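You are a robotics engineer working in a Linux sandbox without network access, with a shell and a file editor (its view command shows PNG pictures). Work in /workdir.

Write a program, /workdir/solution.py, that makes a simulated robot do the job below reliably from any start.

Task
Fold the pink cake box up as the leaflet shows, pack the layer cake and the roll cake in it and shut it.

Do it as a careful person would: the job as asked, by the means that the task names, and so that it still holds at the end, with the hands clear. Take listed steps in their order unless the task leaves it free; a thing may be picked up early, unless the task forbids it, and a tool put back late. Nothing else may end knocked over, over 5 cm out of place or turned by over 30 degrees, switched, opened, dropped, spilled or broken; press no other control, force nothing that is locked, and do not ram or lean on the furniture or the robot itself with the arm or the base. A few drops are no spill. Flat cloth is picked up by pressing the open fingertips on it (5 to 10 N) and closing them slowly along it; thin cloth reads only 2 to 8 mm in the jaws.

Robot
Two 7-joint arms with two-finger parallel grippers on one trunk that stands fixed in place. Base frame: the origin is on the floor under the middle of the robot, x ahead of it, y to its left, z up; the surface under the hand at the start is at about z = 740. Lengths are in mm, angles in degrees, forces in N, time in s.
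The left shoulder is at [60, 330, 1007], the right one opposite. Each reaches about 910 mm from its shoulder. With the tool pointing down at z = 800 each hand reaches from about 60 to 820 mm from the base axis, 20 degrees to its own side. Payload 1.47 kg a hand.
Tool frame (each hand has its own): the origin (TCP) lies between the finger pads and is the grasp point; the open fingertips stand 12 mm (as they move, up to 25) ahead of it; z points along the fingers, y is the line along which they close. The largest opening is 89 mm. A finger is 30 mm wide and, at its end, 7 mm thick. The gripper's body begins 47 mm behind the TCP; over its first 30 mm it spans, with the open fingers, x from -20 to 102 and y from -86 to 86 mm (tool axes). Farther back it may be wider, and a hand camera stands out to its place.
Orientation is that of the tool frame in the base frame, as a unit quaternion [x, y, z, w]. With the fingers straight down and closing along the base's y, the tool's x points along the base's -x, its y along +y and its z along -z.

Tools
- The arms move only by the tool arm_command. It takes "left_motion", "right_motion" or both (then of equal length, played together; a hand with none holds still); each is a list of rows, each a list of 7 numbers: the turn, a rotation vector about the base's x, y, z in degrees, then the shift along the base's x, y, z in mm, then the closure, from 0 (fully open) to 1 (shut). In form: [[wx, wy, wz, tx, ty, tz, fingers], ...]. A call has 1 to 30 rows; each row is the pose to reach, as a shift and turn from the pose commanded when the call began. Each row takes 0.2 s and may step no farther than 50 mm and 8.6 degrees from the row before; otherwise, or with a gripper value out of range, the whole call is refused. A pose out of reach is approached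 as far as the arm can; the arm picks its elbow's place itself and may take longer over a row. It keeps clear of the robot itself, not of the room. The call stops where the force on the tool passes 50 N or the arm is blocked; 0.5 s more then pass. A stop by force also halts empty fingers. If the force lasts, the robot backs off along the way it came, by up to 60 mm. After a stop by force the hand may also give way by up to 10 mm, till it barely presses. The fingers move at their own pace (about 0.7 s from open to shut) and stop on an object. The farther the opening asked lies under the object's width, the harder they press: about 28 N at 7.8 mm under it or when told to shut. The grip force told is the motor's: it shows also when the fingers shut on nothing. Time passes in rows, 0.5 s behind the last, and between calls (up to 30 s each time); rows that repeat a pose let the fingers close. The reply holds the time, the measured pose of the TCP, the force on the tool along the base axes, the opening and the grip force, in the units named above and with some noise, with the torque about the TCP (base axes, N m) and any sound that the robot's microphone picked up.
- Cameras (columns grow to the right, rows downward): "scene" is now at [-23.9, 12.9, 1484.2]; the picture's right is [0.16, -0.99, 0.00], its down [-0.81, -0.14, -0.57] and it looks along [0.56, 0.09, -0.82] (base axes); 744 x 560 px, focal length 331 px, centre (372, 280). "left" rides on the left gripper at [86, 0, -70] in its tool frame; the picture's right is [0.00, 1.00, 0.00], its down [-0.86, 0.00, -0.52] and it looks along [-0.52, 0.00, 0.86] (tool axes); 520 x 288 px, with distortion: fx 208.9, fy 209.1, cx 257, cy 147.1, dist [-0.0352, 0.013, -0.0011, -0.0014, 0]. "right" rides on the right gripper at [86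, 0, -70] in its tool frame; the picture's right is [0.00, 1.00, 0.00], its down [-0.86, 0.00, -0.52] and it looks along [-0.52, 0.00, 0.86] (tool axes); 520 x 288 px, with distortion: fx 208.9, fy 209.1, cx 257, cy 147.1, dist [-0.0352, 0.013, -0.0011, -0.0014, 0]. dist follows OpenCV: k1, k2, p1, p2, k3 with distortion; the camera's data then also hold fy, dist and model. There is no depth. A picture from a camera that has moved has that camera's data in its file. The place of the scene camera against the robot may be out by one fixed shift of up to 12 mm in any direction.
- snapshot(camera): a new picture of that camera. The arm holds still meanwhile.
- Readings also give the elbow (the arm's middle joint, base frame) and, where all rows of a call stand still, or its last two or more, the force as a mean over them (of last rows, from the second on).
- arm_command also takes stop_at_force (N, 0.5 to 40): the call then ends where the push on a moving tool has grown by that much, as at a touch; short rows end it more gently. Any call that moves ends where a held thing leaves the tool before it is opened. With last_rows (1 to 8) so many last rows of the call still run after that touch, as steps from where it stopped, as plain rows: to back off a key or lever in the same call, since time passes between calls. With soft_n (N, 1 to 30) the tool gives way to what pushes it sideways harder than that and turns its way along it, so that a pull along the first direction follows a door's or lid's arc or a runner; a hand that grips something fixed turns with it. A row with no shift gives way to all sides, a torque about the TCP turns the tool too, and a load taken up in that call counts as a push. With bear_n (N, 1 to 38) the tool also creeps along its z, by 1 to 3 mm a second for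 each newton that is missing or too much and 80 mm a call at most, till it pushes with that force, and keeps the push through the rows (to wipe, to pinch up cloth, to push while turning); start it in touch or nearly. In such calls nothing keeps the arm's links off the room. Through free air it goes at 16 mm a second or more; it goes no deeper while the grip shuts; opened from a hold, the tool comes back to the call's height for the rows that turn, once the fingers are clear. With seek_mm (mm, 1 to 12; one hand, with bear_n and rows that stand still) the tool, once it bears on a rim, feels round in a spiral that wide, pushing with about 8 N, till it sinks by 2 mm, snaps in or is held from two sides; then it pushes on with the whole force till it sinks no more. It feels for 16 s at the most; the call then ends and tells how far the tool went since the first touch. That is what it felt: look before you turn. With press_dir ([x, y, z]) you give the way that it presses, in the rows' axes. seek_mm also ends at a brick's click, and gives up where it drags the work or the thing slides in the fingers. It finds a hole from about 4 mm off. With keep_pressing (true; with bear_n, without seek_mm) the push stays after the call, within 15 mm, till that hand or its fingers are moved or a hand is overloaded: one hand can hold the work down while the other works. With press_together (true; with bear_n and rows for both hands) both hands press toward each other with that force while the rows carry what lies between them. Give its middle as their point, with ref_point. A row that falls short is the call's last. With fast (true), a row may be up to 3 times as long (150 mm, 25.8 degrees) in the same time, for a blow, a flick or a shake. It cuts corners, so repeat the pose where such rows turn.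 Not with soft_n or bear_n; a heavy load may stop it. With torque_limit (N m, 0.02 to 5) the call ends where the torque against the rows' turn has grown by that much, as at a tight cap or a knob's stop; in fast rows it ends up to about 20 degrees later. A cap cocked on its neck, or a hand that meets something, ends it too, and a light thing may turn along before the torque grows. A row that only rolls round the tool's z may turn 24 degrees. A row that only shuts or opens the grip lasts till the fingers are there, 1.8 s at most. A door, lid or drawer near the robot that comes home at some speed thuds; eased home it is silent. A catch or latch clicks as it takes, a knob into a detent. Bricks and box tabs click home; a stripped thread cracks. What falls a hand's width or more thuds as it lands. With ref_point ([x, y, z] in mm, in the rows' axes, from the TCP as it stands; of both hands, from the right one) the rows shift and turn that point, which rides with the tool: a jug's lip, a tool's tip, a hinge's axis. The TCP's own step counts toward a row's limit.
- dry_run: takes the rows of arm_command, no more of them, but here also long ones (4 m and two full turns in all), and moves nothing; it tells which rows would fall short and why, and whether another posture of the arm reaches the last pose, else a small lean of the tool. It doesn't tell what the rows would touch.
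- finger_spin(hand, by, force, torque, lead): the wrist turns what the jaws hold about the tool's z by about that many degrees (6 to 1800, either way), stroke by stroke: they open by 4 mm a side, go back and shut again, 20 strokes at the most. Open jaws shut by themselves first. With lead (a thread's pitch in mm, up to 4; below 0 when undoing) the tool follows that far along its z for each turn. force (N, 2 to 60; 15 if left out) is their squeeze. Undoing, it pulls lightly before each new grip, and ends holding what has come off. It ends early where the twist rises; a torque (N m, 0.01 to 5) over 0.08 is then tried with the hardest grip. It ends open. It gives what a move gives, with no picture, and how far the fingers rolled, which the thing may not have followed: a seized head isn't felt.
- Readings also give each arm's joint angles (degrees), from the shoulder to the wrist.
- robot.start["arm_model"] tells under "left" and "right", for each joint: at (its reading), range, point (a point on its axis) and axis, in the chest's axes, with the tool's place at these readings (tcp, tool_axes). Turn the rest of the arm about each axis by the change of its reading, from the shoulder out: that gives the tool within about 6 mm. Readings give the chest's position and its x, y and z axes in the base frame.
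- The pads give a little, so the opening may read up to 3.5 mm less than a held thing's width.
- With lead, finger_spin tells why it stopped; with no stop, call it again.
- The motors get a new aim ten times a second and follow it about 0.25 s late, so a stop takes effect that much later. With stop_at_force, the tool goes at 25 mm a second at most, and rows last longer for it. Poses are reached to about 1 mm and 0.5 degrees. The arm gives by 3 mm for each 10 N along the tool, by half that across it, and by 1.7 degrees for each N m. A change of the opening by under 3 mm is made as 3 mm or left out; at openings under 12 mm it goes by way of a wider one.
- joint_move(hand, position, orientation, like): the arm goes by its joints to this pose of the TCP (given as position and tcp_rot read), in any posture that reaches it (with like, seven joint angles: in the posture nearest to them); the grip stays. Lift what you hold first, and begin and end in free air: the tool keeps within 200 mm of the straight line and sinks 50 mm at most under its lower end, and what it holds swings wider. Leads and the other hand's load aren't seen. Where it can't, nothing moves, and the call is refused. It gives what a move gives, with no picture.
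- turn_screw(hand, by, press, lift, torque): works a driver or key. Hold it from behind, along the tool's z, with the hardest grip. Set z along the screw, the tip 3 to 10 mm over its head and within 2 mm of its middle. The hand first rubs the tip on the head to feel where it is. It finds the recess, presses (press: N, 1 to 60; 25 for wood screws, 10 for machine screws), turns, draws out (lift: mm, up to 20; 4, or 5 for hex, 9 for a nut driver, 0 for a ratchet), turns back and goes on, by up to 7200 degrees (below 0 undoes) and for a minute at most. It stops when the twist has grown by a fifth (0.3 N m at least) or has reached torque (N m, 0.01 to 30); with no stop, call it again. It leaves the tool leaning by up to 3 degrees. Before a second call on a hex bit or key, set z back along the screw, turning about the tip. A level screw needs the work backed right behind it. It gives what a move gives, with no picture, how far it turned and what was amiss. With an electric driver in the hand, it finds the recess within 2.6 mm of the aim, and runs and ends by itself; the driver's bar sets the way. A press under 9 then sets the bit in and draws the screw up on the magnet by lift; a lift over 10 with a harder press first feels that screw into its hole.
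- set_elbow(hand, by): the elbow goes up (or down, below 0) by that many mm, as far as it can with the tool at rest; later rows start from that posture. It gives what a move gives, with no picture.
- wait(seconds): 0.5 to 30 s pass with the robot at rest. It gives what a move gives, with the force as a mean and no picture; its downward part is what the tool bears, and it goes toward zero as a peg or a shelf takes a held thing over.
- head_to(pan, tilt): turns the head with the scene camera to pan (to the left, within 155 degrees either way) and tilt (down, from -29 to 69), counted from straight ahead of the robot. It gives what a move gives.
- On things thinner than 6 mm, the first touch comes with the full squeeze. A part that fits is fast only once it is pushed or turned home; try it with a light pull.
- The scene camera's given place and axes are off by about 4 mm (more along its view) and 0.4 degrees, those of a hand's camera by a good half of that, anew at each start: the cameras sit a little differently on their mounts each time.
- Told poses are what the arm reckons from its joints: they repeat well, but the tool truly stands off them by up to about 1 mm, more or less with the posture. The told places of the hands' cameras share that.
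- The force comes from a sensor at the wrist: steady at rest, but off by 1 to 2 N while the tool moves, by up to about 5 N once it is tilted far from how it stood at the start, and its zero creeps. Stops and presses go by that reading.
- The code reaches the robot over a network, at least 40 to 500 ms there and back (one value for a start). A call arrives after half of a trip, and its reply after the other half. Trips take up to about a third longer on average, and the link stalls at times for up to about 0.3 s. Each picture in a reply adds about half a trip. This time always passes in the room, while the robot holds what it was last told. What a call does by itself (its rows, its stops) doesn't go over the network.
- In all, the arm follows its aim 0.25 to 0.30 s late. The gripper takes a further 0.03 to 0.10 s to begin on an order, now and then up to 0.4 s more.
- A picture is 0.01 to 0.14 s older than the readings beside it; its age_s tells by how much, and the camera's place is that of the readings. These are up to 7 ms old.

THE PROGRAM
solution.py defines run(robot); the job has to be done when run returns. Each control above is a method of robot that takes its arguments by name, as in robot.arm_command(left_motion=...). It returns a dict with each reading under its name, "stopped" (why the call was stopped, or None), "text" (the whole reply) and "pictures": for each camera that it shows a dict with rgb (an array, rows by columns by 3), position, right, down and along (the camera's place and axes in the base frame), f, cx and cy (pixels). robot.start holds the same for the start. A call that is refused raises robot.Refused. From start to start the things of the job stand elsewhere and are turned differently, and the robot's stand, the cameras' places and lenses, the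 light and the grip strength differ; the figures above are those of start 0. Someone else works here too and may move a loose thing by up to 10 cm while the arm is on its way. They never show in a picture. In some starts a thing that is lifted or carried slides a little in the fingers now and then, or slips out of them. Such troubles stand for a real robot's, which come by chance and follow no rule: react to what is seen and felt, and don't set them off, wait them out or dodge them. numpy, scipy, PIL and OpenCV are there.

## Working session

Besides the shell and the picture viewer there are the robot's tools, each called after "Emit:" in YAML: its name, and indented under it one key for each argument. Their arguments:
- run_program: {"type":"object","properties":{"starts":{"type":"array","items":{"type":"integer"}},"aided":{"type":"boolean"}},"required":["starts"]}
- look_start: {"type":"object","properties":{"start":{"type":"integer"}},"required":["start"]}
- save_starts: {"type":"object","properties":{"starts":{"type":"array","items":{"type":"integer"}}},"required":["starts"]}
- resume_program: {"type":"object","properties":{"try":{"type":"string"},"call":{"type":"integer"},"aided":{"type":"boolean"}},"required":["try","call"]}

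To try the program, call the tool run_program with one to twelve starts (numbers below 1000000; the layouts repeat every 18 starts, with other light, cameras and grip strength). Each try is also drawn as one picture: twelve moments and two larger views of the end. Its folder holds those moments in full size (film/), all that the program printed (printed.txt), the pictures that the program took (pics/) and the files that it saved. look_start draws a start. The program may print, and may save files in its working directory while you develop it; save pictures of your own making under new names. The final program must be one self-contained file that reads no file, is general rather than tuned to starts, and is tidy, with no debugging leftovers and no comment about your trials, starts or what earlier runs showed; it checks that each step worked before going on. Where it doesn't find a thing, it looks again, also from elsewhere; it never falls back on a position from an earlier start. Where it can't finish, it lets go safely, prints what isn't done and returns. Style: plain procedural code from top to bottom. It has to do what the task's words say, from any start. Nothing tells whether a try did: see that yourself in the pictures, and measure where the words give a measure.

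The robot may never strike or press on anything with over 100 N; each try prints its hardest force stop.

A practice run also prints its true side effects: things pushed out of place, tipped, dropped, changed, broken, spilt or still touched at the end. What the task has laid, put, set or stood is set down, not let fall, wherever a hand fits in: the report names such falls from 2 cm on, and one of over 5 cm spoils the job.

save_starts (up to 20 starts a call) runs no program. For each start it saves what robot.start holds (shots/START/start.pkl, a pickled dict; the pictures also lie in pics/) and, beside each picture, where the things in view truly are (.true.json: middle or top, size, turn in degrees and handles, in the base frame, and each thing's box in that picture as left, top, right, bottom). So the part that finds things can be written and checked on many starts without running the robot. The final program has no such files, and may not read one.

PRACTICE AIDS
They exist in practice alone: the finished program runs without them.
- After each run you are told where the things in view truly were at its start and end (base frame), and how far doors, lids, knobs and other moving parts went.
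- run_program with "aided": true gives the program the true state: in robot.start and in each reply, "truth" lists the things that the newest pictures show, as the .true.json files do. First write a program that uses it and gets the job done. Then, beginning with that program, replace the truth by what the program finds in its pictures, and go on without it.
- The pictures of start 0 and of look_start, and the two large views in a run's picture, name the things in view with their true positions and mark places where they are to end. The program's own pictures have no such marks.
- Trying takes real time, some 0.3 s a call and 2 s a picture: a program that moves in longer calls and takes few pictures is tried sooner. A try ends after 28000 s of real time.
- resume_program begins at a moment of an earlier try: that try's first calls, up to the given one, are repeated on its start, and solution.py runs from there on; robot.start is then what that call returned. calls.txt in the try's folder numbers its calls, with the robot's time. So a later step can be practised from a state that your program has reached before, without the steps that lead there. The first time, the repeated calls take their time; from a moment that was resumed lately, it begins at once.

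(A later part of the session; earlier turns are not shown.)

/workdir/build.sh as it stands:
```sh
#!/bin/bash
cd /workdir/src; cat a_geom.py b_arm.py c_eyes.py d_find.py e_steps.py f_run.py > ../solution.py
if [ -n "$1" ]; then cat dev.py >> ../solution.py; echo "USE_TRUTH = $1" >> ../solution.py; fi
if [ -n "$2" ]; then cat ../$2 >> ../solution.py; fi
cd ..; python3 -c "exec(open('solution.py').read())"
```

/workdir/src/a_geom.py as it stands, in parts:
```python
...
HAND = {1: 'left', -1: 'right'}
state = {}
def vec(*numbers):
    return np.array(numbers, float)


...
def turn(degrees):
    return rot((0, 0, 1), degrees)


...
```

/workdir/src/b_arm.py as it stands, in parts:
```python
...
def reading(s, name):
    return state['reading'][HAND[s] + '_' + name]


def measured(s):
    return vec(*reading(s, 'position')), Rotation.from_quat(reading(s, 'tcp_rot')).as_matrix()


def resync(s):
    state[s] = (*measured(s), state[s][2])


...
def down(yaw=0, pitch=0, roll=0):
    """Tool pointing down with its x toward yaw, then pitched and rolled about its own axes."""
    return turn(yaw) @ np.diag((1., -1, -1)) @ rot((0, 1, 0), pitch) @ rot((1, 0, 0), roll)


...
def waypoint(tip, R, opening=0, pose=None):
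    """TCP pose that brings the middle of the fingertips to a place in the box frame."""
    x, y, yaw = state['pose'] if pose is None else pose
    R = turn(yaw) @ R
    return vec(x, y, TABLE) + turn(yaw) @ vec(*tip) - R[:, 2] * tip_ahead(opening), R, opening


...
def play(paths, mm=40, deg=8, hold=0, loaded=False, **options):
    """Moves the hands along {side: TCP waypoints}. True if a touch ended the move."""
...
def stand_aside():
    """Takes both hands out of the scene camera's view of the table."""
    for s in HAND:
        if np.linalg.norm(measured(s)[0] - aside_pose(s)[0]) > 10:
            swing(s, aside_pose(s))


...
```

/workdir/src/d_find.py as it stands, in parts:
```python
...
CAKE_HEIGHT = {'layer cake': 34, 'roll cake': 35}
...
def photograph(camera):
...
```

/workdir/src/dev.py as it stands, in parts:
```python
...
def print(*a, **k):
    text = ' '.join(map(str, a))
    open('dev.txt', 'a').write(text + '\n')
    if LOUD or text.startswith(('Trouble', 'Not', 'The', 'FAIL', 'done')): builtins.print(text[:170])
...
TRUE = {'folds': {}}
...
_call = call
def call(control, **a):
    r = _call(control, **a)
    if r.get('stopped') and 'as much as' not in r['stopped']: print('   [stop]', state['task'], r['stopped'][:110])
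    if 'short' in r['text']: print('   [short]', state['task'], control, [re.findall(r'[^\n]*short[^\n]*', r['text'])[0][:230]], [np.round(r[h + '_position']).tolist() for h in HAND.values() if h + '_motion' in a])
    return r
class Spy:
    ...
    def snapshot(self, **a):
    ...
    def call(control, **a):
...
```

Emit:
run_program:
  starts: [0,1,3,4,5]
  aided: true

```text
start 0: the program ran to its end; ended at 243 s after 153 calls; force stops 0; side effects: layer cake broken; picture: runs/070_start0/film.png
truly, at the start (base frame, mm): pink cake box middle [434.0, 80.0, 741.0], turned -120.0 degrees; layer cake middle [655.0, 398.0, 769.0], turned -51.0 degrees; pink cake box inside top [438.0, 78.0, 742.0], turned -120.0 degrees; roll cake middle [618.0, -226.0, 769.0], turned 132.0 degrees; pink cake box left front ear middle [416.0, 231.0, 741.0], turned to -0.0 degrees (shut 90.0, open 0.0); pink cake box left inner wall middle [528.0, 242.0, 741.0], turned to 0.0 degrees (shut 90.0, open 0.0); pink cake box left wall top middle [512.0, 216.0, 741.0], turned to 0.0 degrees (shut 90.0, open 0.0); pink cake box left outer wall middle [497.0, 188.0, 741.0], turned to 0.0 degrees (shut 90.0, open 0.0); pink cake box front wall middle [354.0, 126.0, 741.0], turned to 0.0 degrees (shut 90.0, open 0.0); pink cake box left back ear middle [574.0, 140.0, 741.0], turned to 0.0 degrees (shut 90.0, open 0.0); black work board middle [655.0, 398.0, 746.0], turned -51.0 degrees; pink cake box back wall middle [514.0, 34.0, 741.0], turned to -0.0 degrees (shut 90.0, open 0.0); pink cake box left lid wing middle [650.0, 82.0, 741.0], turned to 0.0 degrees (shut 90.0, open 0.0); pink cake box right front ear middle [295.0, 20.0, 741.0], turned to -0.0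 degrees (shut 90.0, open 0.0); bread plate middle [470.0, -950.0, 795.0], turned 0.0 degrees; pink cake box right outer wall middle [372.0, -28.0, 741.0], turned to 0.0 degrees (shut 90.0, open 0.0)
truly, at the end (base frame, mm): pink cake box middle [434.0, 80.0, 741.0], turned -120.0 degrees; layer cake middle [558.0, 396.0, 754.0], turned -48.0 degrees; pink cake box inside top [438.0, 78.0, 742.0], turned -120.0 degrees; roll cake middle [582.0, -201.0, 769.0], turned 132.0 degrees; red work board middle [618.0, -226.0, 746.0], turned 132.0 degrees; black work board middle [657.0, 398.0, 746.0], turned -51.0 degrees; pink cake box right lid wing middle [541.0, -108.0, 741.0], turned to 0.0 degrees (shut 90.0, open 0.0); pink cake box left inner wall middle [528.0, 242.0, 741.0], turned to 0.0 degrees (shut 90.0, open 0.0); pink cake box tuck flap middle [670.0, -56.0, 741.0], turned to -0.0 degrees (shut 90.0, open 0.0); pink cake box left wall top middle [512.0, 216.0, 741.0], turned to 0.0 degrees (shut 90.0, open 0.0); pink cake box right back ear middle [452.0, -71.0, 741.0], turned to 0.0 degrees (shut 90.0, open 0.0); pink cake box lid middle [593.0, -12.0, 741.0], turned to 0.0 degrees (shut 90.0, open 0.0); pink cake box left outer wall middle [497.0, 188.0, 741.0], turned to 0.0 degrees (shut 90.0, open 0.0); pink cake box left front ear middle [416.0, 231.0, 741.0], turned to -0.0 degrees (shut 90.0, open 0.0); pink cake box back wall middle [514.0, 34.0, 741.0], turned to -0.0 degrees (shut 90.0, open 0.0); pink cake box left back ear middle [574.0, 140.0, 741.0], turned to 0.0 degrees (shut 90.0, open 0.0)
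truly, parts that move: pink cake box left front ear turns from 90 (shut) to 0 (open) degrees: -0 at the start, -0 to -0 on the way, -0 at the end; pink cake box left inner wall turns from 90 (shut) to 0 (open) degrees: 0 at the start, 0 to 0 on the way, 0 at the end; pink cake box left wall top turns from 90 (shut) to 0 (open) degrees: 0 at the start, 0 to 0 on the way, 0 at the end; pink cake box left outer wall turns from 90 (shut) to 0 (open) degrees: 0 at the start, 0 to 0 on the way, 0 at the end; pink cake box front wall turns from 90 (shut) to 0 (open) degrees: 0 at the start, 0 to 0 on the way, 0 at the end; pink cake box left back ear turns from 90 (shut) to 0 (open) degrees: 0 at the start, 0 to 0 on the way, 0 at the end; pink cake box back wall turns from 90 (shut) to 0 (open) degrees: -0 at the start, -0 to -0 on the way, -0 at the end; pink cake box left lid wing turns from 90 (shut) to 0 (open) degrees: 0 at the start, 0 to 0 on the way, 0 at the end
39.5 layer cake 1.9s:14 1.2:14 1.6:14 1.5Ss:13 1.3Ss:6 0.9S:16 1.5s:16 0.8Ss:18 1.3:17 1.9S:20 1.8:21 1.7s:20 0.2:22 0.7S:22 0.1:22 0.1:23 0.1:23 0.5:23 0.2:23 0.2:24 0.1S:22 0.1:23 0.1:23 0.1:29
39.5 roll cake 1.0:1 1.0:1 2.0:0 1.0:1 1.2S:0 0.5S:13 1.6:0 0.7:15 0.5:14 0.7S:13 0.4:14 0.7:1 0.1:14 0.5S:14 0.9:14 0.9:0 0.7:14 1.7:-1 1.7:0 0.2:15 0.3S:13 0.9:14 0.8:4 0.7:14
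The box is folded, packed and shut.

start 1: the program ran to its end; ended at 257 s after 153 calls; force stops 0; side effects: layer cake broken; picture: runs/070_start1/film.png
truly, at the start (base frame, mm): pink cake box middle [550.0, -13.0, 741.0], turned -92.0 degrees; layer cake middle [731.0, 365.0, 769.0], turned -19.0 degrees; pink cake box inside top [554.0, -13.0, 742.0], turned -92.0 degrees; roll cake middle [679.0, -310.0, 769.0], turned -159.0 degrees
truly, at the end (base frame, mm): pink cake box middle [550.0, -13.0, 741.0], turned -92.0 degrees; layer cake middle [576.0, 403.0, 754.0], turned 17.0 degrees; pink cake box inside top [554.0, -13.0, 742.0], turned -92.0 degrees; roll cake middle [682.0, -306.0, 769.0], turned -159.0 degrees; red work board middle [679.0, -310.0, 746.0], turned -159.0 degrees; black work board middle [733.0, 365.0, 746.0], turned -19.0 degrees; pink cake box right back ear middle [636.0, -138.0, 741.0], turned to 0.0 degrees (shut 90.0, open 0.0); pink cake box right inner wall middle [542.0, -200.0, 741.0], turned to 0.0 degrees (shut 90.0, open 0.0); pink cake box right lid wing middle [732.0, -129.0, 741.0], turned to 0.0 degrees (shut 90.0, open 0.0); pink cake box right wall top middle [544.0, -169.0, 741.0], turned to 0.0 degrees (shut 90.0, open 0.0); pink cake box right outer wall middle [545.0, -138.0, 741.0], turned to 0.0 degrees (shut 90.0, open 0.0); pink cake box left inner wall middle [557.0, 174.0, 741.0], turned to 0.0 degrees (shut 90.0, open 0.0); pink cake box left wall top middle [556.0, 143.0, 741.0], turned to 0.0 degrees (shut 90.0, open 0.0); pink cake box right front ear middle [454.0, -131.0, 741.0], turned to -0.0 degrees (shut 90.0, open 0.0); pink cake box lid middle [734.0,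 -20.0, 741.0], turned to 0.0 degrees (shut 90.0, open 0.0); pink cake box back wall middle [642.0, -16.0, 741.0], turned to -0.0 degrees (shut 90.0, open 0.0)
truly, parts that move: pink cake box left front ear turns from 90 (shut) to 0 (open) degrees: -0 at the start, -0 to -0 on the way, -0 at the end; pink cake box left inner wall turns from 90 (shut) to 0 (open) degrees: 0 at the start, 0 to 0 on the way, 0 at the end; pink cake box right inner wall turns from 90 (shut) to 0 (open) degrees: 0 at the start, 0 to 0 on the way, 0 at the end; pink cake box right front ear turns from 90 (shut) to 0 (open) degrees: -0 at the start, -0 to -0 on the way, -0 at the end; pink cake box right wall top turns from 90 (shut) to 0 (open) degrees: 0 at the start, 0 to 0 on the way, 0 at the end; pink cake box right back ear turns from 90 (shut) to 0 (open) degrees: 0 at the start, 0 to 0 on the way, 0 at the end; pink cake box right lid wing turns from 90 (shut) to 0 (open) degrees: 0 at the start, 0 to 0 on the way, 0 at the end; pink cake box right outer wall turns from 90 (shut) to 0 (open) degrees: 0 at the start, 0 to 0 on the way, 0 at the end
38.5 layer cake 2.6s:5 1.3s:7 1.5S:17 1.2:15 1.2s:16 2.4s:8 1.2S:17 0.7S:17 2.1:5 0.4:20 1.3S:21 1.1:22 1.8S:23 0.3S:23 1.3s:23 0.9:23 0.6S:23 1.1s:29 0.0s:29 0.1S:28 0.0S:29 0.0s:29 0.0:29 0.0S:29
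38.5 roll cake 0.8:0 1.4:0 1.6:0 1.2:15 1.5:0 0.2:1 1.6S:-1 1.4:2 0.8:0 1.1:1 0.8S:3 1.3:2 0.6S:0 0.9:2 1.1:1 0.8:1 0.3S:1 1.2:2 1.1s:0 1.0S:0 0.5S:2 1.3s:1 0.5:1 1.1S:3
The box is folded, packed and shut.

start 3: the program ran to its end; ended at 278 s after 155 calls; force stops 0; side effects: layer cake broken; picture: runs/070_start3/film.png
truly, at the start (base frame, mm): pink cake box middle [489.0, 102.0, 741.0], turned -55.0 degrees; layer cake middle [676.0, 382.0, 770.0], turned -82.0 degrees; pink cake box inside top [493.0, 104.0, 742.0], turned -55.0 degrees; roll cake middle [633.0, -283.0, 769.0], turned -146.0 degrees; pink cake box right front ear middle [484.0, -50.0, 741.0], turned to -0.0 degrees (shut 90.0, open 0.0); pink cake box right outer wall middle [560.0, -1.0, 741.0], turned to -0.0 degrees (shut 90.0, open 0.0); pink cake box right wall top middle [578.0, -27.0, 741.0], turned to 0.0 degrees (shut 90.0, open 0.0); pink cake box front wall middle [414.0, 49.0, 741.0], turned to -0.0 degrees (shut 90.0, open 0.0); pink cake box right inner wall middle [596.0, -52.0, 741.0], turned to 0.0 degrees (shut 90.0, open 0.0); pink cake box right back ear middle [633.0, 53.0, 741.0], turned to 0.0 degrees (shut 90.0, open 0.0); pink cake box left front ear middle [346.0, 150.0, 741.0], turned to 0.0 degrees (shut 90.0, open 0.0); red work board middle [633.0, -283.0, 746.0], turned -146.0 degrees; pink cake box back wall middle [566.0, 154.0, 741.0], turned to 0.0 degrees (shut 90.0, open 0.0); pink cake box left outer wall middle [419.0, 205.0, 741.0], turned to 0.0 degrees (shut 90.0, open 0.0); pink cake box left wall top middle [401.0, 230.0, 741.0], turned to -0.0 degrees (shut 90.0, open 0.0); pink cake box right lid wing middle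 [705.0, 117.0, 741.0], turned to 0.0 degrees (shut 90.0, open 0.0)
truly, at the end (base frame, mm): pink cake box middle [496.0, 102.0, 741.0], turned -56.0 degrees; layer cake middle [673.0, 383.0, 768.0], turned -75.0 degrees; pink cake box inside top [500.0, 105.0, 742.0], turned -56.0 degrees; roll cake middle [634.0, -280.0, 769.0], turned -146.0 degrees; black work board middle [682.0, 382.0, 747.0], turned -80.0 degrees; red work board middle [633.0, -283.0, 746.0], turned -146.0 degrees; pink cake box left lid wing middle [589.0, 298.0, 741.0], turned to 0.1 degrees (shut 90.0, open 0.0); pink cake box tuck flap middle [721.0, 256.0, 741.0], turned to -0.1 degrees (shut 90.0, open 0.0); pink cake box lid middle [648.0, 206.0, 741.0], turned to -0.0 degrees (shut 90.0, open 0.0); pink cake box left back ear middle [503.0, 254.0, 741.0], turned to 0.1 degrees (shut 90.0, open 0.0); pink cake box right inner wall middle [602.0, -52.0, 741.0], turned to -0.0 degrees (shut 90.0, open 0.0); pink cake box back wall middle [573.0, 154.0, 741.0], turned to -0.0 degrees (shut 90.0, open 0.0); pink cake box right wall top middle [585.0, -27.0, 741.0], turned to -0.0 degrees (shut 90.0, open 0.0); pink cake box right lid wing middle [712.0, 117.0, 741.0], turned to -0.0 degrees (shut 90.0, open 0.0); pink cake box right front ear middle [490.0, -50.0, 741.0], turned to -0.0 degrees (shut 90.0, open 0.0); pink cake box right outer wall middle [567.0, -1.0, 741.0], turned to -0.0 degrees (shut 90.0, open 0.0)
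truly, parts that move: pink cake box right front ear turns from 90 (shut) to 0 (open) degrees: -0 at the start, -0 to -0 on the way, -0 at the end; pink cake box right outer wall turns from 90 (shut) to 0 (open) degrees: -0 at the start, -0.1 to -0 on the way, -0 at the end; pink cake box right wall top turns from 90 (shut) to 0 (open) degrees: 0 at the start, 0 to 0 on the way, -0 at the end; pink cake box front wall turns from 90 (shut) to 0 (open) degrees: -0 at the start, -0 to -0 on the way, -0 at the end; pink cake box right inner wall turns from 90 (shut) to 0 (open) degrees: 0 at the start, 0 to 0 on the way, -0 at the end; pink cake box right back ear turns from 90 (shut) to 0 (open) degrees: 0 at the start, 0 to 0 on the way, 0 at the end; pink cake box left front ear turns from 90 (shut) to 0 (open) degrees: 0 at the start, 0 to 0 on the way, 0 at the end; pink cake box back wall turns from 90 (shut) to 0 (open) degrees: 0 at the start, 0 to 0 on the way, -0 at the end
37.5 layer cake 2.3S:0 2.1s:0 1.8Ss:0 1.8s:0 2.4S:0 1.6S:0 2.6s:0 2.6:2 1.6S:4 2.3S:0 2.6:-1 1.6s:0 1.6S:1 2.2s:16 1.9S:4 2.0S:3 2.4:4 1.9S:5 2.6s:4 2.0S:3 1.9:2 2.7s:5 1.8s:2 2.6:2
37.5 roll cake 0.5S:-2 1.3:1 2.9Ss:14 0.9:0 1.0S:1 0.7S:3 1.5:1 0.8:1 1.1S:0 0.9S:0 0.4:1 1.4s:7 0.8S:-1 0.5:1 0.7S:2 0.6S:2 1.6:1 0.8S:0 0.9:1 0.5S:1 0.9:1 1.0:3 1.4s:0 0.7:1
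The box is folded, packed and shut.

start 4: the program ran to its end; ended at 315 s after 156 calls; force stops 0; side effects: layer cake broken; picture: runs/070_start4/film.png
truly, at the start (base frame, mm): pink cake box middle [562.0, -28.0, 741.0], turned -108.0 degrees; layer cake middle [671.0, 388.0, 769.0], turned -150.0 degrees; pink cake box inside top [566.0, -29.0, 742.0], turned -108.0 degrees; roll cake middle [711.0, -298.0, 769.0], turned -155.0 degrees; pink cake box left front ear middle [513.0, 116.0, 741.0], turned to -0.0 degrees (shut 90.0, open 0.0); pink cake box front wall middle [474.0, 1.0, 741.0], turned to 0.0 degrees (shut 90.0, open 0.0); pink cake box left outer wall middle [601.0, 91.0, 741.0], turned to 0.0 degrees (shut 90.0, open 0.0); pink cake box left wall top middle [610.0, 121.0, 741.0], turned to 0.0 degrees (shut 90.0, open 0.0); pink cake box left inner wall middle [620.0, 150.0, 741.0], turned to 0.0 degrees (shut 90.0, open 0.0); pink cake box right front ear middle [438.0, -115.0, 741.0], turned to -0.0 degrees (shut 90.0, open 0.0); pink cake box left back ear middle [686.0, 60.0, 741.0], turned to 0.0 degrees (shut 90.0, open 0.0); pink cake box back wall middle [650.0, -57.0, 741.0], turned to -0.0 degrees (shut 90.0, open 0.0); pink cake box right outer wall middle [523.0, -147.0, 741.0], turned to 0.0 degrees (shut 90.0, open 0.0); pink cake box right wall top middle [513.0, -176.0, 741.0], turned to 0.0 degrees (shut 90.0, open 0.0); black work board middle [671.0, 388.0, 746.0], turned -150.0 degrees
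truly, at the end (base frame, mm): pink cake box middle [562.0, -28.0, 741.0], turned -108.0 degrees; layer cake middle [583.0, 379.0, 765.0], turned -119.0 degrees; pink cake box inside top [566.0, -29.0, 742.0], turned -108.0 degrees; roll cake middle [707.0, -290.0, 769.0], turned -155.0 degrees; red work board middle [711.0, -297.0, 746.0], turned -155.0 degrees; black work board middle [673.0, 389.0, 746.0], turned -150.0 degrees; pink cake box right lid wing middle [705.0, -190.0, 741.0], turned to 0.0 degrees (shut 90.0, open 0.0); pink cake box right back ear middle [611.0, -172.0, 741.0], turned to 0.0 degrees (shut 90.0, open 0.0); pink cake box lid middle [737.0, -85.0, 741.0], turned to 0.0 degrees (shut 90.0, open 0.0); pink cake box tuck flap middle [820.0, -112.0, 741.0], turned to -0.0 degrees (shut 90.0, open 0.0); pink cake box right inner wall middle [504.0, -206.0, 741.0], turned to 0.0 degrees (shut 90.0, open 0.0); pink cake box right wall top middle [513.0, -176.0, 741.0], turned to 0.0 degrees (shut 90.0, open 0.0); pink cake box left inner wall middle [620.0, 150.0, 741.0], turned to 0.0 degrees (shut 90.0, open 0.0); pink cake box right outer wall middle [523.0, -147.0, 741.0], turned to 0.0 degrees (shut 90.0, open 0.0); pink cake box back wall middle [650.0, -57.0, 741.0], turned to -0.0 degrees (shut 90.0, open 0.0); pink cake box left wall top middle [610.0, 121.0, 741.0], turned to 0.0 degrees (shut 90.0, open 0.0)
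truly, parts that move: pink cake box left front ear turns from 90 (shut) to 0 (open) degrees: -0 at the start, -0 to -0 on the way, -0 at the end; pink cake box front wall turns from 90 (shut) to 0 (open) degrees: 0 at the start, 0 to 0 on the way, 0 at the end; pink cake box left outer wall turns from 90 (shut) to 0 (open) degrees: 0 at the start, 0 to 0 on the way, 0 at the end; pink cake box left wall top turns from 90 (shut) to 0 (open) degrees: 0 at the start, 0 to 0 on the way, 0 at the end; pink cake box left inner wall turns from 90 (shut) to 0 (open) degrees: 0 at the start, 0 to 0 on the way, 0 at the end; pink cake box right front ear turns from 90 (shut) to 0 (open) degrees: -0 at the start, -0 to -0 on the way, -0 at the end; pink cake box left back ear turns from 90 (shut) to 0 (open) degrees: 0 at the start, 0 to 0 on the way, 0 at the end; pink cake box back wall turns from 90 (shut) to 0 (open) degrees: -0 at the start, -0 to -0 on the way, -0 at the end
38.5 layer cake 1.9S:1 2.1:1 2.8:1 2.2s:5 2.3s:7 2.5s:1 0.6S:16 1.5:17 1.6:16 1.9s:7 1.9s:18 1.3s:17 0.8S:17 0.1S:18 1.0s:12 0.9S:19 1.1:18 1.2s:9 0.9:18 1.0:18 1.4:17 0.4S:18 0.7S:17 1.8:18
38.5 roll cake 0.8S:1 0.8:0 1.1:1 1.1:0 1.5:0 1.0:0 1.6:0 1.5:0 0.9:1 1.4:0 1.4:0 1.7:0 1.0:0 1.8:0 1.4:0 1.9:0 1.3:1 1.8:0 1.7:0 0.6:0 1.9:0 1.5:7 0.8:1 1.6:0
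The box is folded, packed and shut.

start 5: the program ran to its end; ended at 263 s after 156 calls; force stops 0; side effects: layer cake broken; picture: runs/070_start5/film.png
truly, at the start (base frame, mm): pink cake box middle [459.0, 7.0, 741.0], turned -99.0 degrees; layer cake middle [595.0, 325.0, 769.0], turned 129.0 degrees; pink cake box inside top [463.0, 6.0, 742.0], turned -99.0 degrees; roll cake middle [640.0, -354.0, 769.0], turned 159.0 degrees; pink cake box right front ear middle [350.0, -100.0, 741.0], turned to -0.0 degrees (shut 90.0, open 0.0); pink cake box right wall top middle [435.0, -148.0, 741.0], turned to 0.0 degrees (shut 90.0, open 0.0); pink cake box right outer wall middle [439.0, -117.0, 741.0], turned to 0.0 degrees (shut 90.0, open 0.0); pink cake box right inner wall middle [430.0, -178.0, 741.0], turned to 0.0 degrees (shut 90.0, open 0.0); pink cake box left front ear middle [388.0, 141.0, 741.0], turned to -0.0 degrees (shut 90.0, open 0.0); pink cake box left inner wall middle [488.0, 192.0, 741.0], turned to 0.0 degrees (shut 90.0, open 0.0); pink cake box left wall top middle [483.0, 161.0, 741.0], turned to 0.0 degrees (shut 90.0, open 0.0); pink cake box left outer wall middle [478.0, 130.0, 741.0], turned to 0.0 degrees (shut 90.0, open 0.0); pink cake box front wall middle [368.0, 21.0, 741.0], turned to 0.0 degrees (shut 90.0, open 0.0); pink cake box right back ear middle [530.0, -128.0, 741.0], turned to 0.0 degrees (shut 90.0, open 0.0); pink cake box left back ear middle [567.0, 113.0, 741.0], turned to 0.0 degrees (shut 90.0, open 0.0); pink cake box back wall middle [550.0, -8.0, 741.0], turned to -0.0 degrees (shut 90.0, open 0.0)
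truly, at the end (base frame, mm): pink cake box middle [459.0, 7.0, 741.0], turned -99.0 degrees; layer cake middle [601.0, 329.0, 767.0], turned 130.0 degrees; pink cake box inside top [463.0, 6.0, 742.0], turned -99.0 degrees; roll cake middle [641.0, -356.0, 769.0], turned 159.0 degrees; black work board middle [596.0, 325.0, 746.0], turned 129.0 degrees; red work board middle [640.0, -354.0, 746.0], turned 159.0 degrees; pink cake box left inner wall middle [488.0, 192.0, 741.0], turned to 0.0 degrees (shut 90.0, open 0.0); pink cake box left wall top middle [483.0, 161.0, 741.0], turned to 0.0 degrees (shut 90.0, open 0.0); pink cake box left back ear middle [567.0, 113.0, 741.0], turned to 0.0 degrees (shut 90.0, open 0.0); pink cake box right lid wing middle [626.0, -130.0, 741.0], turned to 0.0 degrees (shut 90.0, open 0.0); pink cake box left outer wall middle [478.0, 130.0, 741.0], turned to 0.0 degrees (shut 90.0, open 0.0); pink cake box left lid wing middle [660.0, 86.0, 741.0], turned to 0.0 degrees (shut 90.0, open 0.0); pink cake box right back ear middle [530.0, -128.0, 741.0], turned to 0.0 degrees (shut 90.0, open 0.0); pink cake box right inner wall middle [430.0, -178.0, 741.0], turned to 0.0 degrees (shut 90.0, open 0.0); pink cake box left front ear middle [388.0, 141.0, 741.0], turned to -0.0 degrees (shut 90.0, open 0.0); pink cake box right wall top middle [435.0, -148.0, 741.0], turned to 0.0 degrees (shut 90.0, open 0.0)
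truly, parts that move: pink cake box right front ear turns from 90 (shut) to 0 (open) degrees: -0 at the start, -0 to -0 on the way, -0 at the end; pink cake box right wall top turns from 90 (shut) to 0 (open) degrees: 0 at the start, 0 to 0 on the way, 0 at the end; pink cake box right outer wall turns from 90 (shut) to 0 (open) degrees: 0 at the start, 0 to 0 on the way, 0 at the end; pink cake box right inner wall turns from 90 (shut) to 0 (open) degrees: 0 at the start, 0 to 0 on the way, 0 at the end; pink cake box left front ear turns from 90 (shut) to 0 (open) degrees: -0 at the start, -0 to -0 on the way, -0 at the end; pink cake box left inner wall turns from 90 (shut) to 0 (open) degrees: 0 at the start, 0 to 0 on the way, 0 at the end; pink cake box left wall top turns from 90 (shut) to 0 (open) degrees: 0 at the start, 0 to 0 on the way, 0 at the end; pink cake box left outer wall turns from 90 (shut) to 0 (open) degrees: 0 at the start, 0 to 0 on the way, 0 at the end
36.5 layer cake 2.3:1 2.6:1 2.7:3 2.3S:1 2.5:1 2.7:0 2.6:1 2.4:6 2.7s:17 3.2S:1 2.9:2 2.0:2 2.2:2 3.5:3 2.3S:2 2.2:1 3.0S:2 2.4:2 2.7S:1 3.0S:2 2.4:2 2.5s:8 2.3s:17 2.4s:3
36.5 roll cake 2.3:0 2.4:1 2.7:0 1.9S:0 1.9:0 2.5:1 2.0:1 2.0:0 2.4:1 2.4S:0 2.2:0 2.2:0 2.3:0 2.2:0 2.6S:1 2.3:0 2.1S:6 1.8:3 1.6S:0 1.4:0 0.8:0 1.1s:3 0.9:0 1.5s:6
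The box is folded, packed and shut.
```

```bash
cd /workdir && cat > x1.py <<'E'
def cake_truth(name):
    t = state['reading'].get('truth') or []; t = t.get('things', t) if isinstance(t, dict) else t
    return next((x for x in t if x['name'] == name), None)
def fold_box(): pass
def lay_out(): call('head_to', pan=0, tilt=57); stand_aside(); photograph('scene')
def pack_and_shut():
    s, name, depth, w = 1, 'layer cake', 17, 35
    T = TRUE[name].copy()
    def goal(above, off=0):
        yaw = s * ((s * T[3] + 135) % 180 - 135)
        return waypoint(vec(*T[:2], 12 + CAKE_HEIGHT[name] + above) + turn(yaw) @ vec(0, off, 0), down(yaw), 40, (0, 0, 0))[:2]
    play({s: [(*goal(60), 64)]}, hold=2); photograph('left'); play({s: [(*goal(-depth), 64)]}, mm=25)
    def raw(o, n=1):
        r = _call('arm_command', left_motion=[[0, 0, 0, 0, 0, 0, 1 - o / 89]] * n)
        return '%.1f/%.1f%s' % (reading(s, 'gripper_force'), reading(s, 'gripper_width'), 'S' * bool(r['stopped']))
    for i in range(16):
        c = cake_truth(name); T = vec(*c['centre'][:2], 0, c['yaw']); off = (0, 0, 0, 0, 0, 0, 1, 1, 1, 2, 2, 2, 3, 3, 4, 4)[i]
        play({s: [(*goal(-depth, off), 54)]}, hold=2); z0 = reading(s, 'force')[2]
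        out = [raw(46), raw(w), raw(w), raw(w)]; c = cake_truth(name)
        builtins.print(off, *out[1:], 'Fz %.1f' % (reading(s, 'force')[2] - z0), c['size'], c['tilt'], {k: v for k, v in c.items() if k not in ('name', 'centre', 'size', 'yaw', 'tilt', 'foot_top_z')})
        raw(54)
    im = state['robot'].snapshot(camera='left')
    play({s: [(*goal(60), 54)]})
E
./build.sh False x1.py
```

```text
(no output)
```

Emit:
run_program:
  starts: [1]
  aided: true

```text
start 1: the program ran to its end; ended at 116 s after 105 calls; force stops 0; side effects: none; picture: runs/071_start1/film.png
truly, at the start (base frame, mm): pink cake box middle [550.0, -13.0, 741.0], turned -92.0 degrees; layer cake middle [731.0, 365.0, 769.0], turned -19.0 degrees; pink cake box inside top [554.0, -13.0, 742.0], turned -92.0 degrees; roll cake middle [679.0, -310.0, 769.0], turned -159.0 degrees
truly, at the end (base frame, mm): pink cake box middle [550.0, -13.0, 741.0], turned -92.0 degrees; layer cake middle [746.0, 408.0, 769.0], turned -19.0 degrees; pink cake box inside top [554.0, -13.0, 742.0], turned -92.0 degrees; roll cake middle [679.0, -310.0, 769.0], turned -159.0 degrees; black work board middle [731.0, 366.0, 746.0], turned -19.0 degrees; pink cake box left inner wall middle [557.0, 174.0, 741.0], turned to 0.0 degrees (shut 90.0, open 0.0); pink cake box left back ear middle [646.0, 105.0, 741.0], turned to 0.0 degrees (shut 90.0, open 0.0); pink cake box left lid wing middle [740.0, 89.0, 741.0], turned to 0.0 degrees (shut 90.0, open 0.0); pink cake box left wall top middle [556.0, 143.0, 741.0], turned to 0.0 degrees (shut 90.0, open 0.0); pink cake box left outer wall middle [555.0, 112.0, 741.0], turned to 0.0 degrees (shut 90.0, open 0.0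); pink cake box right inner wall middle [542.0, -200.0, 741.0], turned to 0.0 degrees (shut 90.0, open 0.0); pink cake box left front ear middle [464.0, 112.0, 741.0], turned to -0.0 degrees (shut 90.0, open 0.0); pink cake box right front ear middle [454.0, -131.0, 741.0], turned to -0.0 degrees (shut 90.0, open 0.0); pink cake box right wall top middle [544.0, -169.0, 741.0], turned to 0.0 degrees (shut 90.0, open 0.0); pink cake box lid middle [734.0, -20.0, 741.0], turned to 0.0 degrees (shut 90.0, open 0.0)
truly, parts that move: pink cake box left front ear turns from 90 (shut) to 0 (open) degrees: -0 at the start, -0 to -0 on the way, -0 at the end; pink cake box left inner wall turns from 90 (shut) to 0 (open) degrees: 0 at the start, 0 to 0 on the way, 0 at the end; pink cake box right inner wall turns from 90 (shut) to 0 (open) degrees: 0 at the start, 0 to 0 on the way, 0 at the end; pink cake box right front ear turns from 90 (shut) to 0 (open) degrees: -0 at the start, -0 to -0 on the way, -0 at the end; pink cake box right wall top turns from 90 (shut) to 0 (open) degrees: 0 at the start, 0 to 0 on the way, 0 at the end; pink cake box left back ear turns from 90 (shut) to 0 (open) degrees: 0 at the start, 0 to 0 on the way, 0 at the end; pink cake box left lid wing turns from 90 (shut) to 0 (open) degrees: 0 at the start, 0 to 0 on the way, 0 at the end; pink cake box left wall top turns from 90 (shut) to 0 (open) degrees: 0 at the start, 0 to 0 on the way, 0 at the end
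0 4.1/36.5 3.8/36.5 3.9/36.5 Fz 1.7 [140.0, 42.0, 34.0] 0 {}
0 3.3/36.8 3.3/36.8 3.5/36.8 Fz 2.5 [140.0, 42.0, 34.0] 0 {}
0 4.2/36.0 3.9/36.5 4.5/36.5 Fz 2.2 [140.0, 42.0, 34.0] 0 {}
0 3.7/36.5 3.8/36.8 3.7/36.8 Fz 1.7 [140.0, 42.0, 34.0] 0 {}
0 4.7/36.0 4.5/36.0 4.6/36.0 Fz 2.5 [140.0, 42.0, 34.0] 0 {}
0 3.8/36.5 3.5/36.5 3.8/36.5 Fz 1.9 [140.0, 42.0, 34.0] 0 {}
1 3.7/36.8 3.7/36.8 3.5/36.8 Fz 2.3 [140.0, 42.0, 34.0] 0 {}
1 3.7/36.0 3.6/36.0 3.6/36.0 Fz 2.3 [140.0, 42.0, 34.0] 0 {}
1 3.4/36.5 3.5/36.5 3.9/36.5 Fz 2.0 [140.0, 42.0, 34.0] 0 {}
2 3.9/36.5 4.7/36.0 4.1/36.0 Fz 2.0 [140.0, 42.0, 34.0] 0 {}
2 3.9/36.8 3.1/36.8 2.9/36.8 Fz 2.2 [140.0, 42.0, 34.0] 0 {}
2 3.6/36.5 3.9/36.5 3.7/36.5 Fz 2.4 [140.0, 42.0, 34.0] 0 {}
3 4.4/36.0 4.3/36.0 3.9/36.0 Fz 2.7 [140.0, 42.0, 34.0] 0 {}
3 3.2/36.8 3.1/36.5 2.8/36.5 Fz 2.2 [140.0, 42.0, 34.0] 0 {}
4 3.8/36.5 4.1/36.5 4.1/36.5 Fz 2.5 [140.0, 42.0, 34.0] 0 {}
4 3.8/36.0 4.2/36.5 4.8/36.5 Fz 2.6 [140.0, 42.0, 34.0] 0 {}
The box is folded, packed and shut.
```

```bash
cd /workdir && cat > x1.py <<'E'
def cake_truth(name):
    t = state['reading'].get('truth') or []; t = t.get('things', t) if isinstance(t, dict) else t
    return next((x for x in t if x['name'] == name), None)
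def fold_box(): pass
def lay_out(): call('head_to', pan=0, tilt=57); stand_aside(); photograph('scene')
def pack_and_shut():
  for s, name, depth, w in ((1, 'layer cake', 17, 35), (-1, 'roll cake', 22, 36.5)):
    photograph('scene'); T = TRUE[name].copy(); T0 = T.copy()
    def goal(above, off=0, yaw_off=0):
        yaw = s * ((s * T[3] + 135) % 180 - 135)
        return waypoint(vec(*T[:2], 12 + CAKE_HEIGHT[name] + above) + turn(yaw) @ vec(0, off, 0), down(yaw + yaw_off), 40, (0, 0, 0))[:2]
    play({s: [(*goal(60), 64)]}, hold=2); photograph(HAND[s]); play({s: [(*goal(-depth), 64)]}, mm=25)
    def raw(o, rows=((0, 0, 0),)):
        r = _call('arm_command', **{HAND[s] + '_motion': [[0, 0, rz, dx, 0, z, 1 - o / 89] for rz, dx, z in rows]})
        return 'S' * bool(r['stopped'])
    out = []
    for i in range(24):
        c = cake_truth(name); T = vec(*c['centre'][:2], 0, c['yaw'])
        back = (T0[:2] - T[:2]) @ turn(s * ((s * T[3] + 135) % 180 - 135))[:2, 1]
        g = goal(-depth, np.clip(back, -1.5, 1.5) + np.random.uniform(-1.5, 1.5), np.random.uniform(-1, 1))
        play({s: [(*g, 56)]}, hold=2)
        raw(46); a = raw(w); a += raw(w); F = reading(s, 'gripper_force')
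        b = raw(w, ((0, 0, 4), (0, 0, 8), (4, -15, 8), (0, 0, 8), (-4, 15, 8), (0, 0, 8), (0, 0, 8)))
        c = cake_truth(name); up = measured(s)[0][2] - g[0][2]; slip = round(up - (c['centre'][2] - 769))
        out.append('%.1f%s%s' % (F, a, b.lower()) + (':%d' % slip if slip > 1 else '')); resync(s)
        play({s: [(measured(s)[0] - (0, 0, max(0, up - slip)), measured(s)[1], w)]}, mm=10, hold=1); raw(56); resync(s)
    builtins.print(w, name, ' '.join(out))
    play({s: [(*goal(60), 56)]})
E
./build.sh False x1.py
```

```text
(no output)
```

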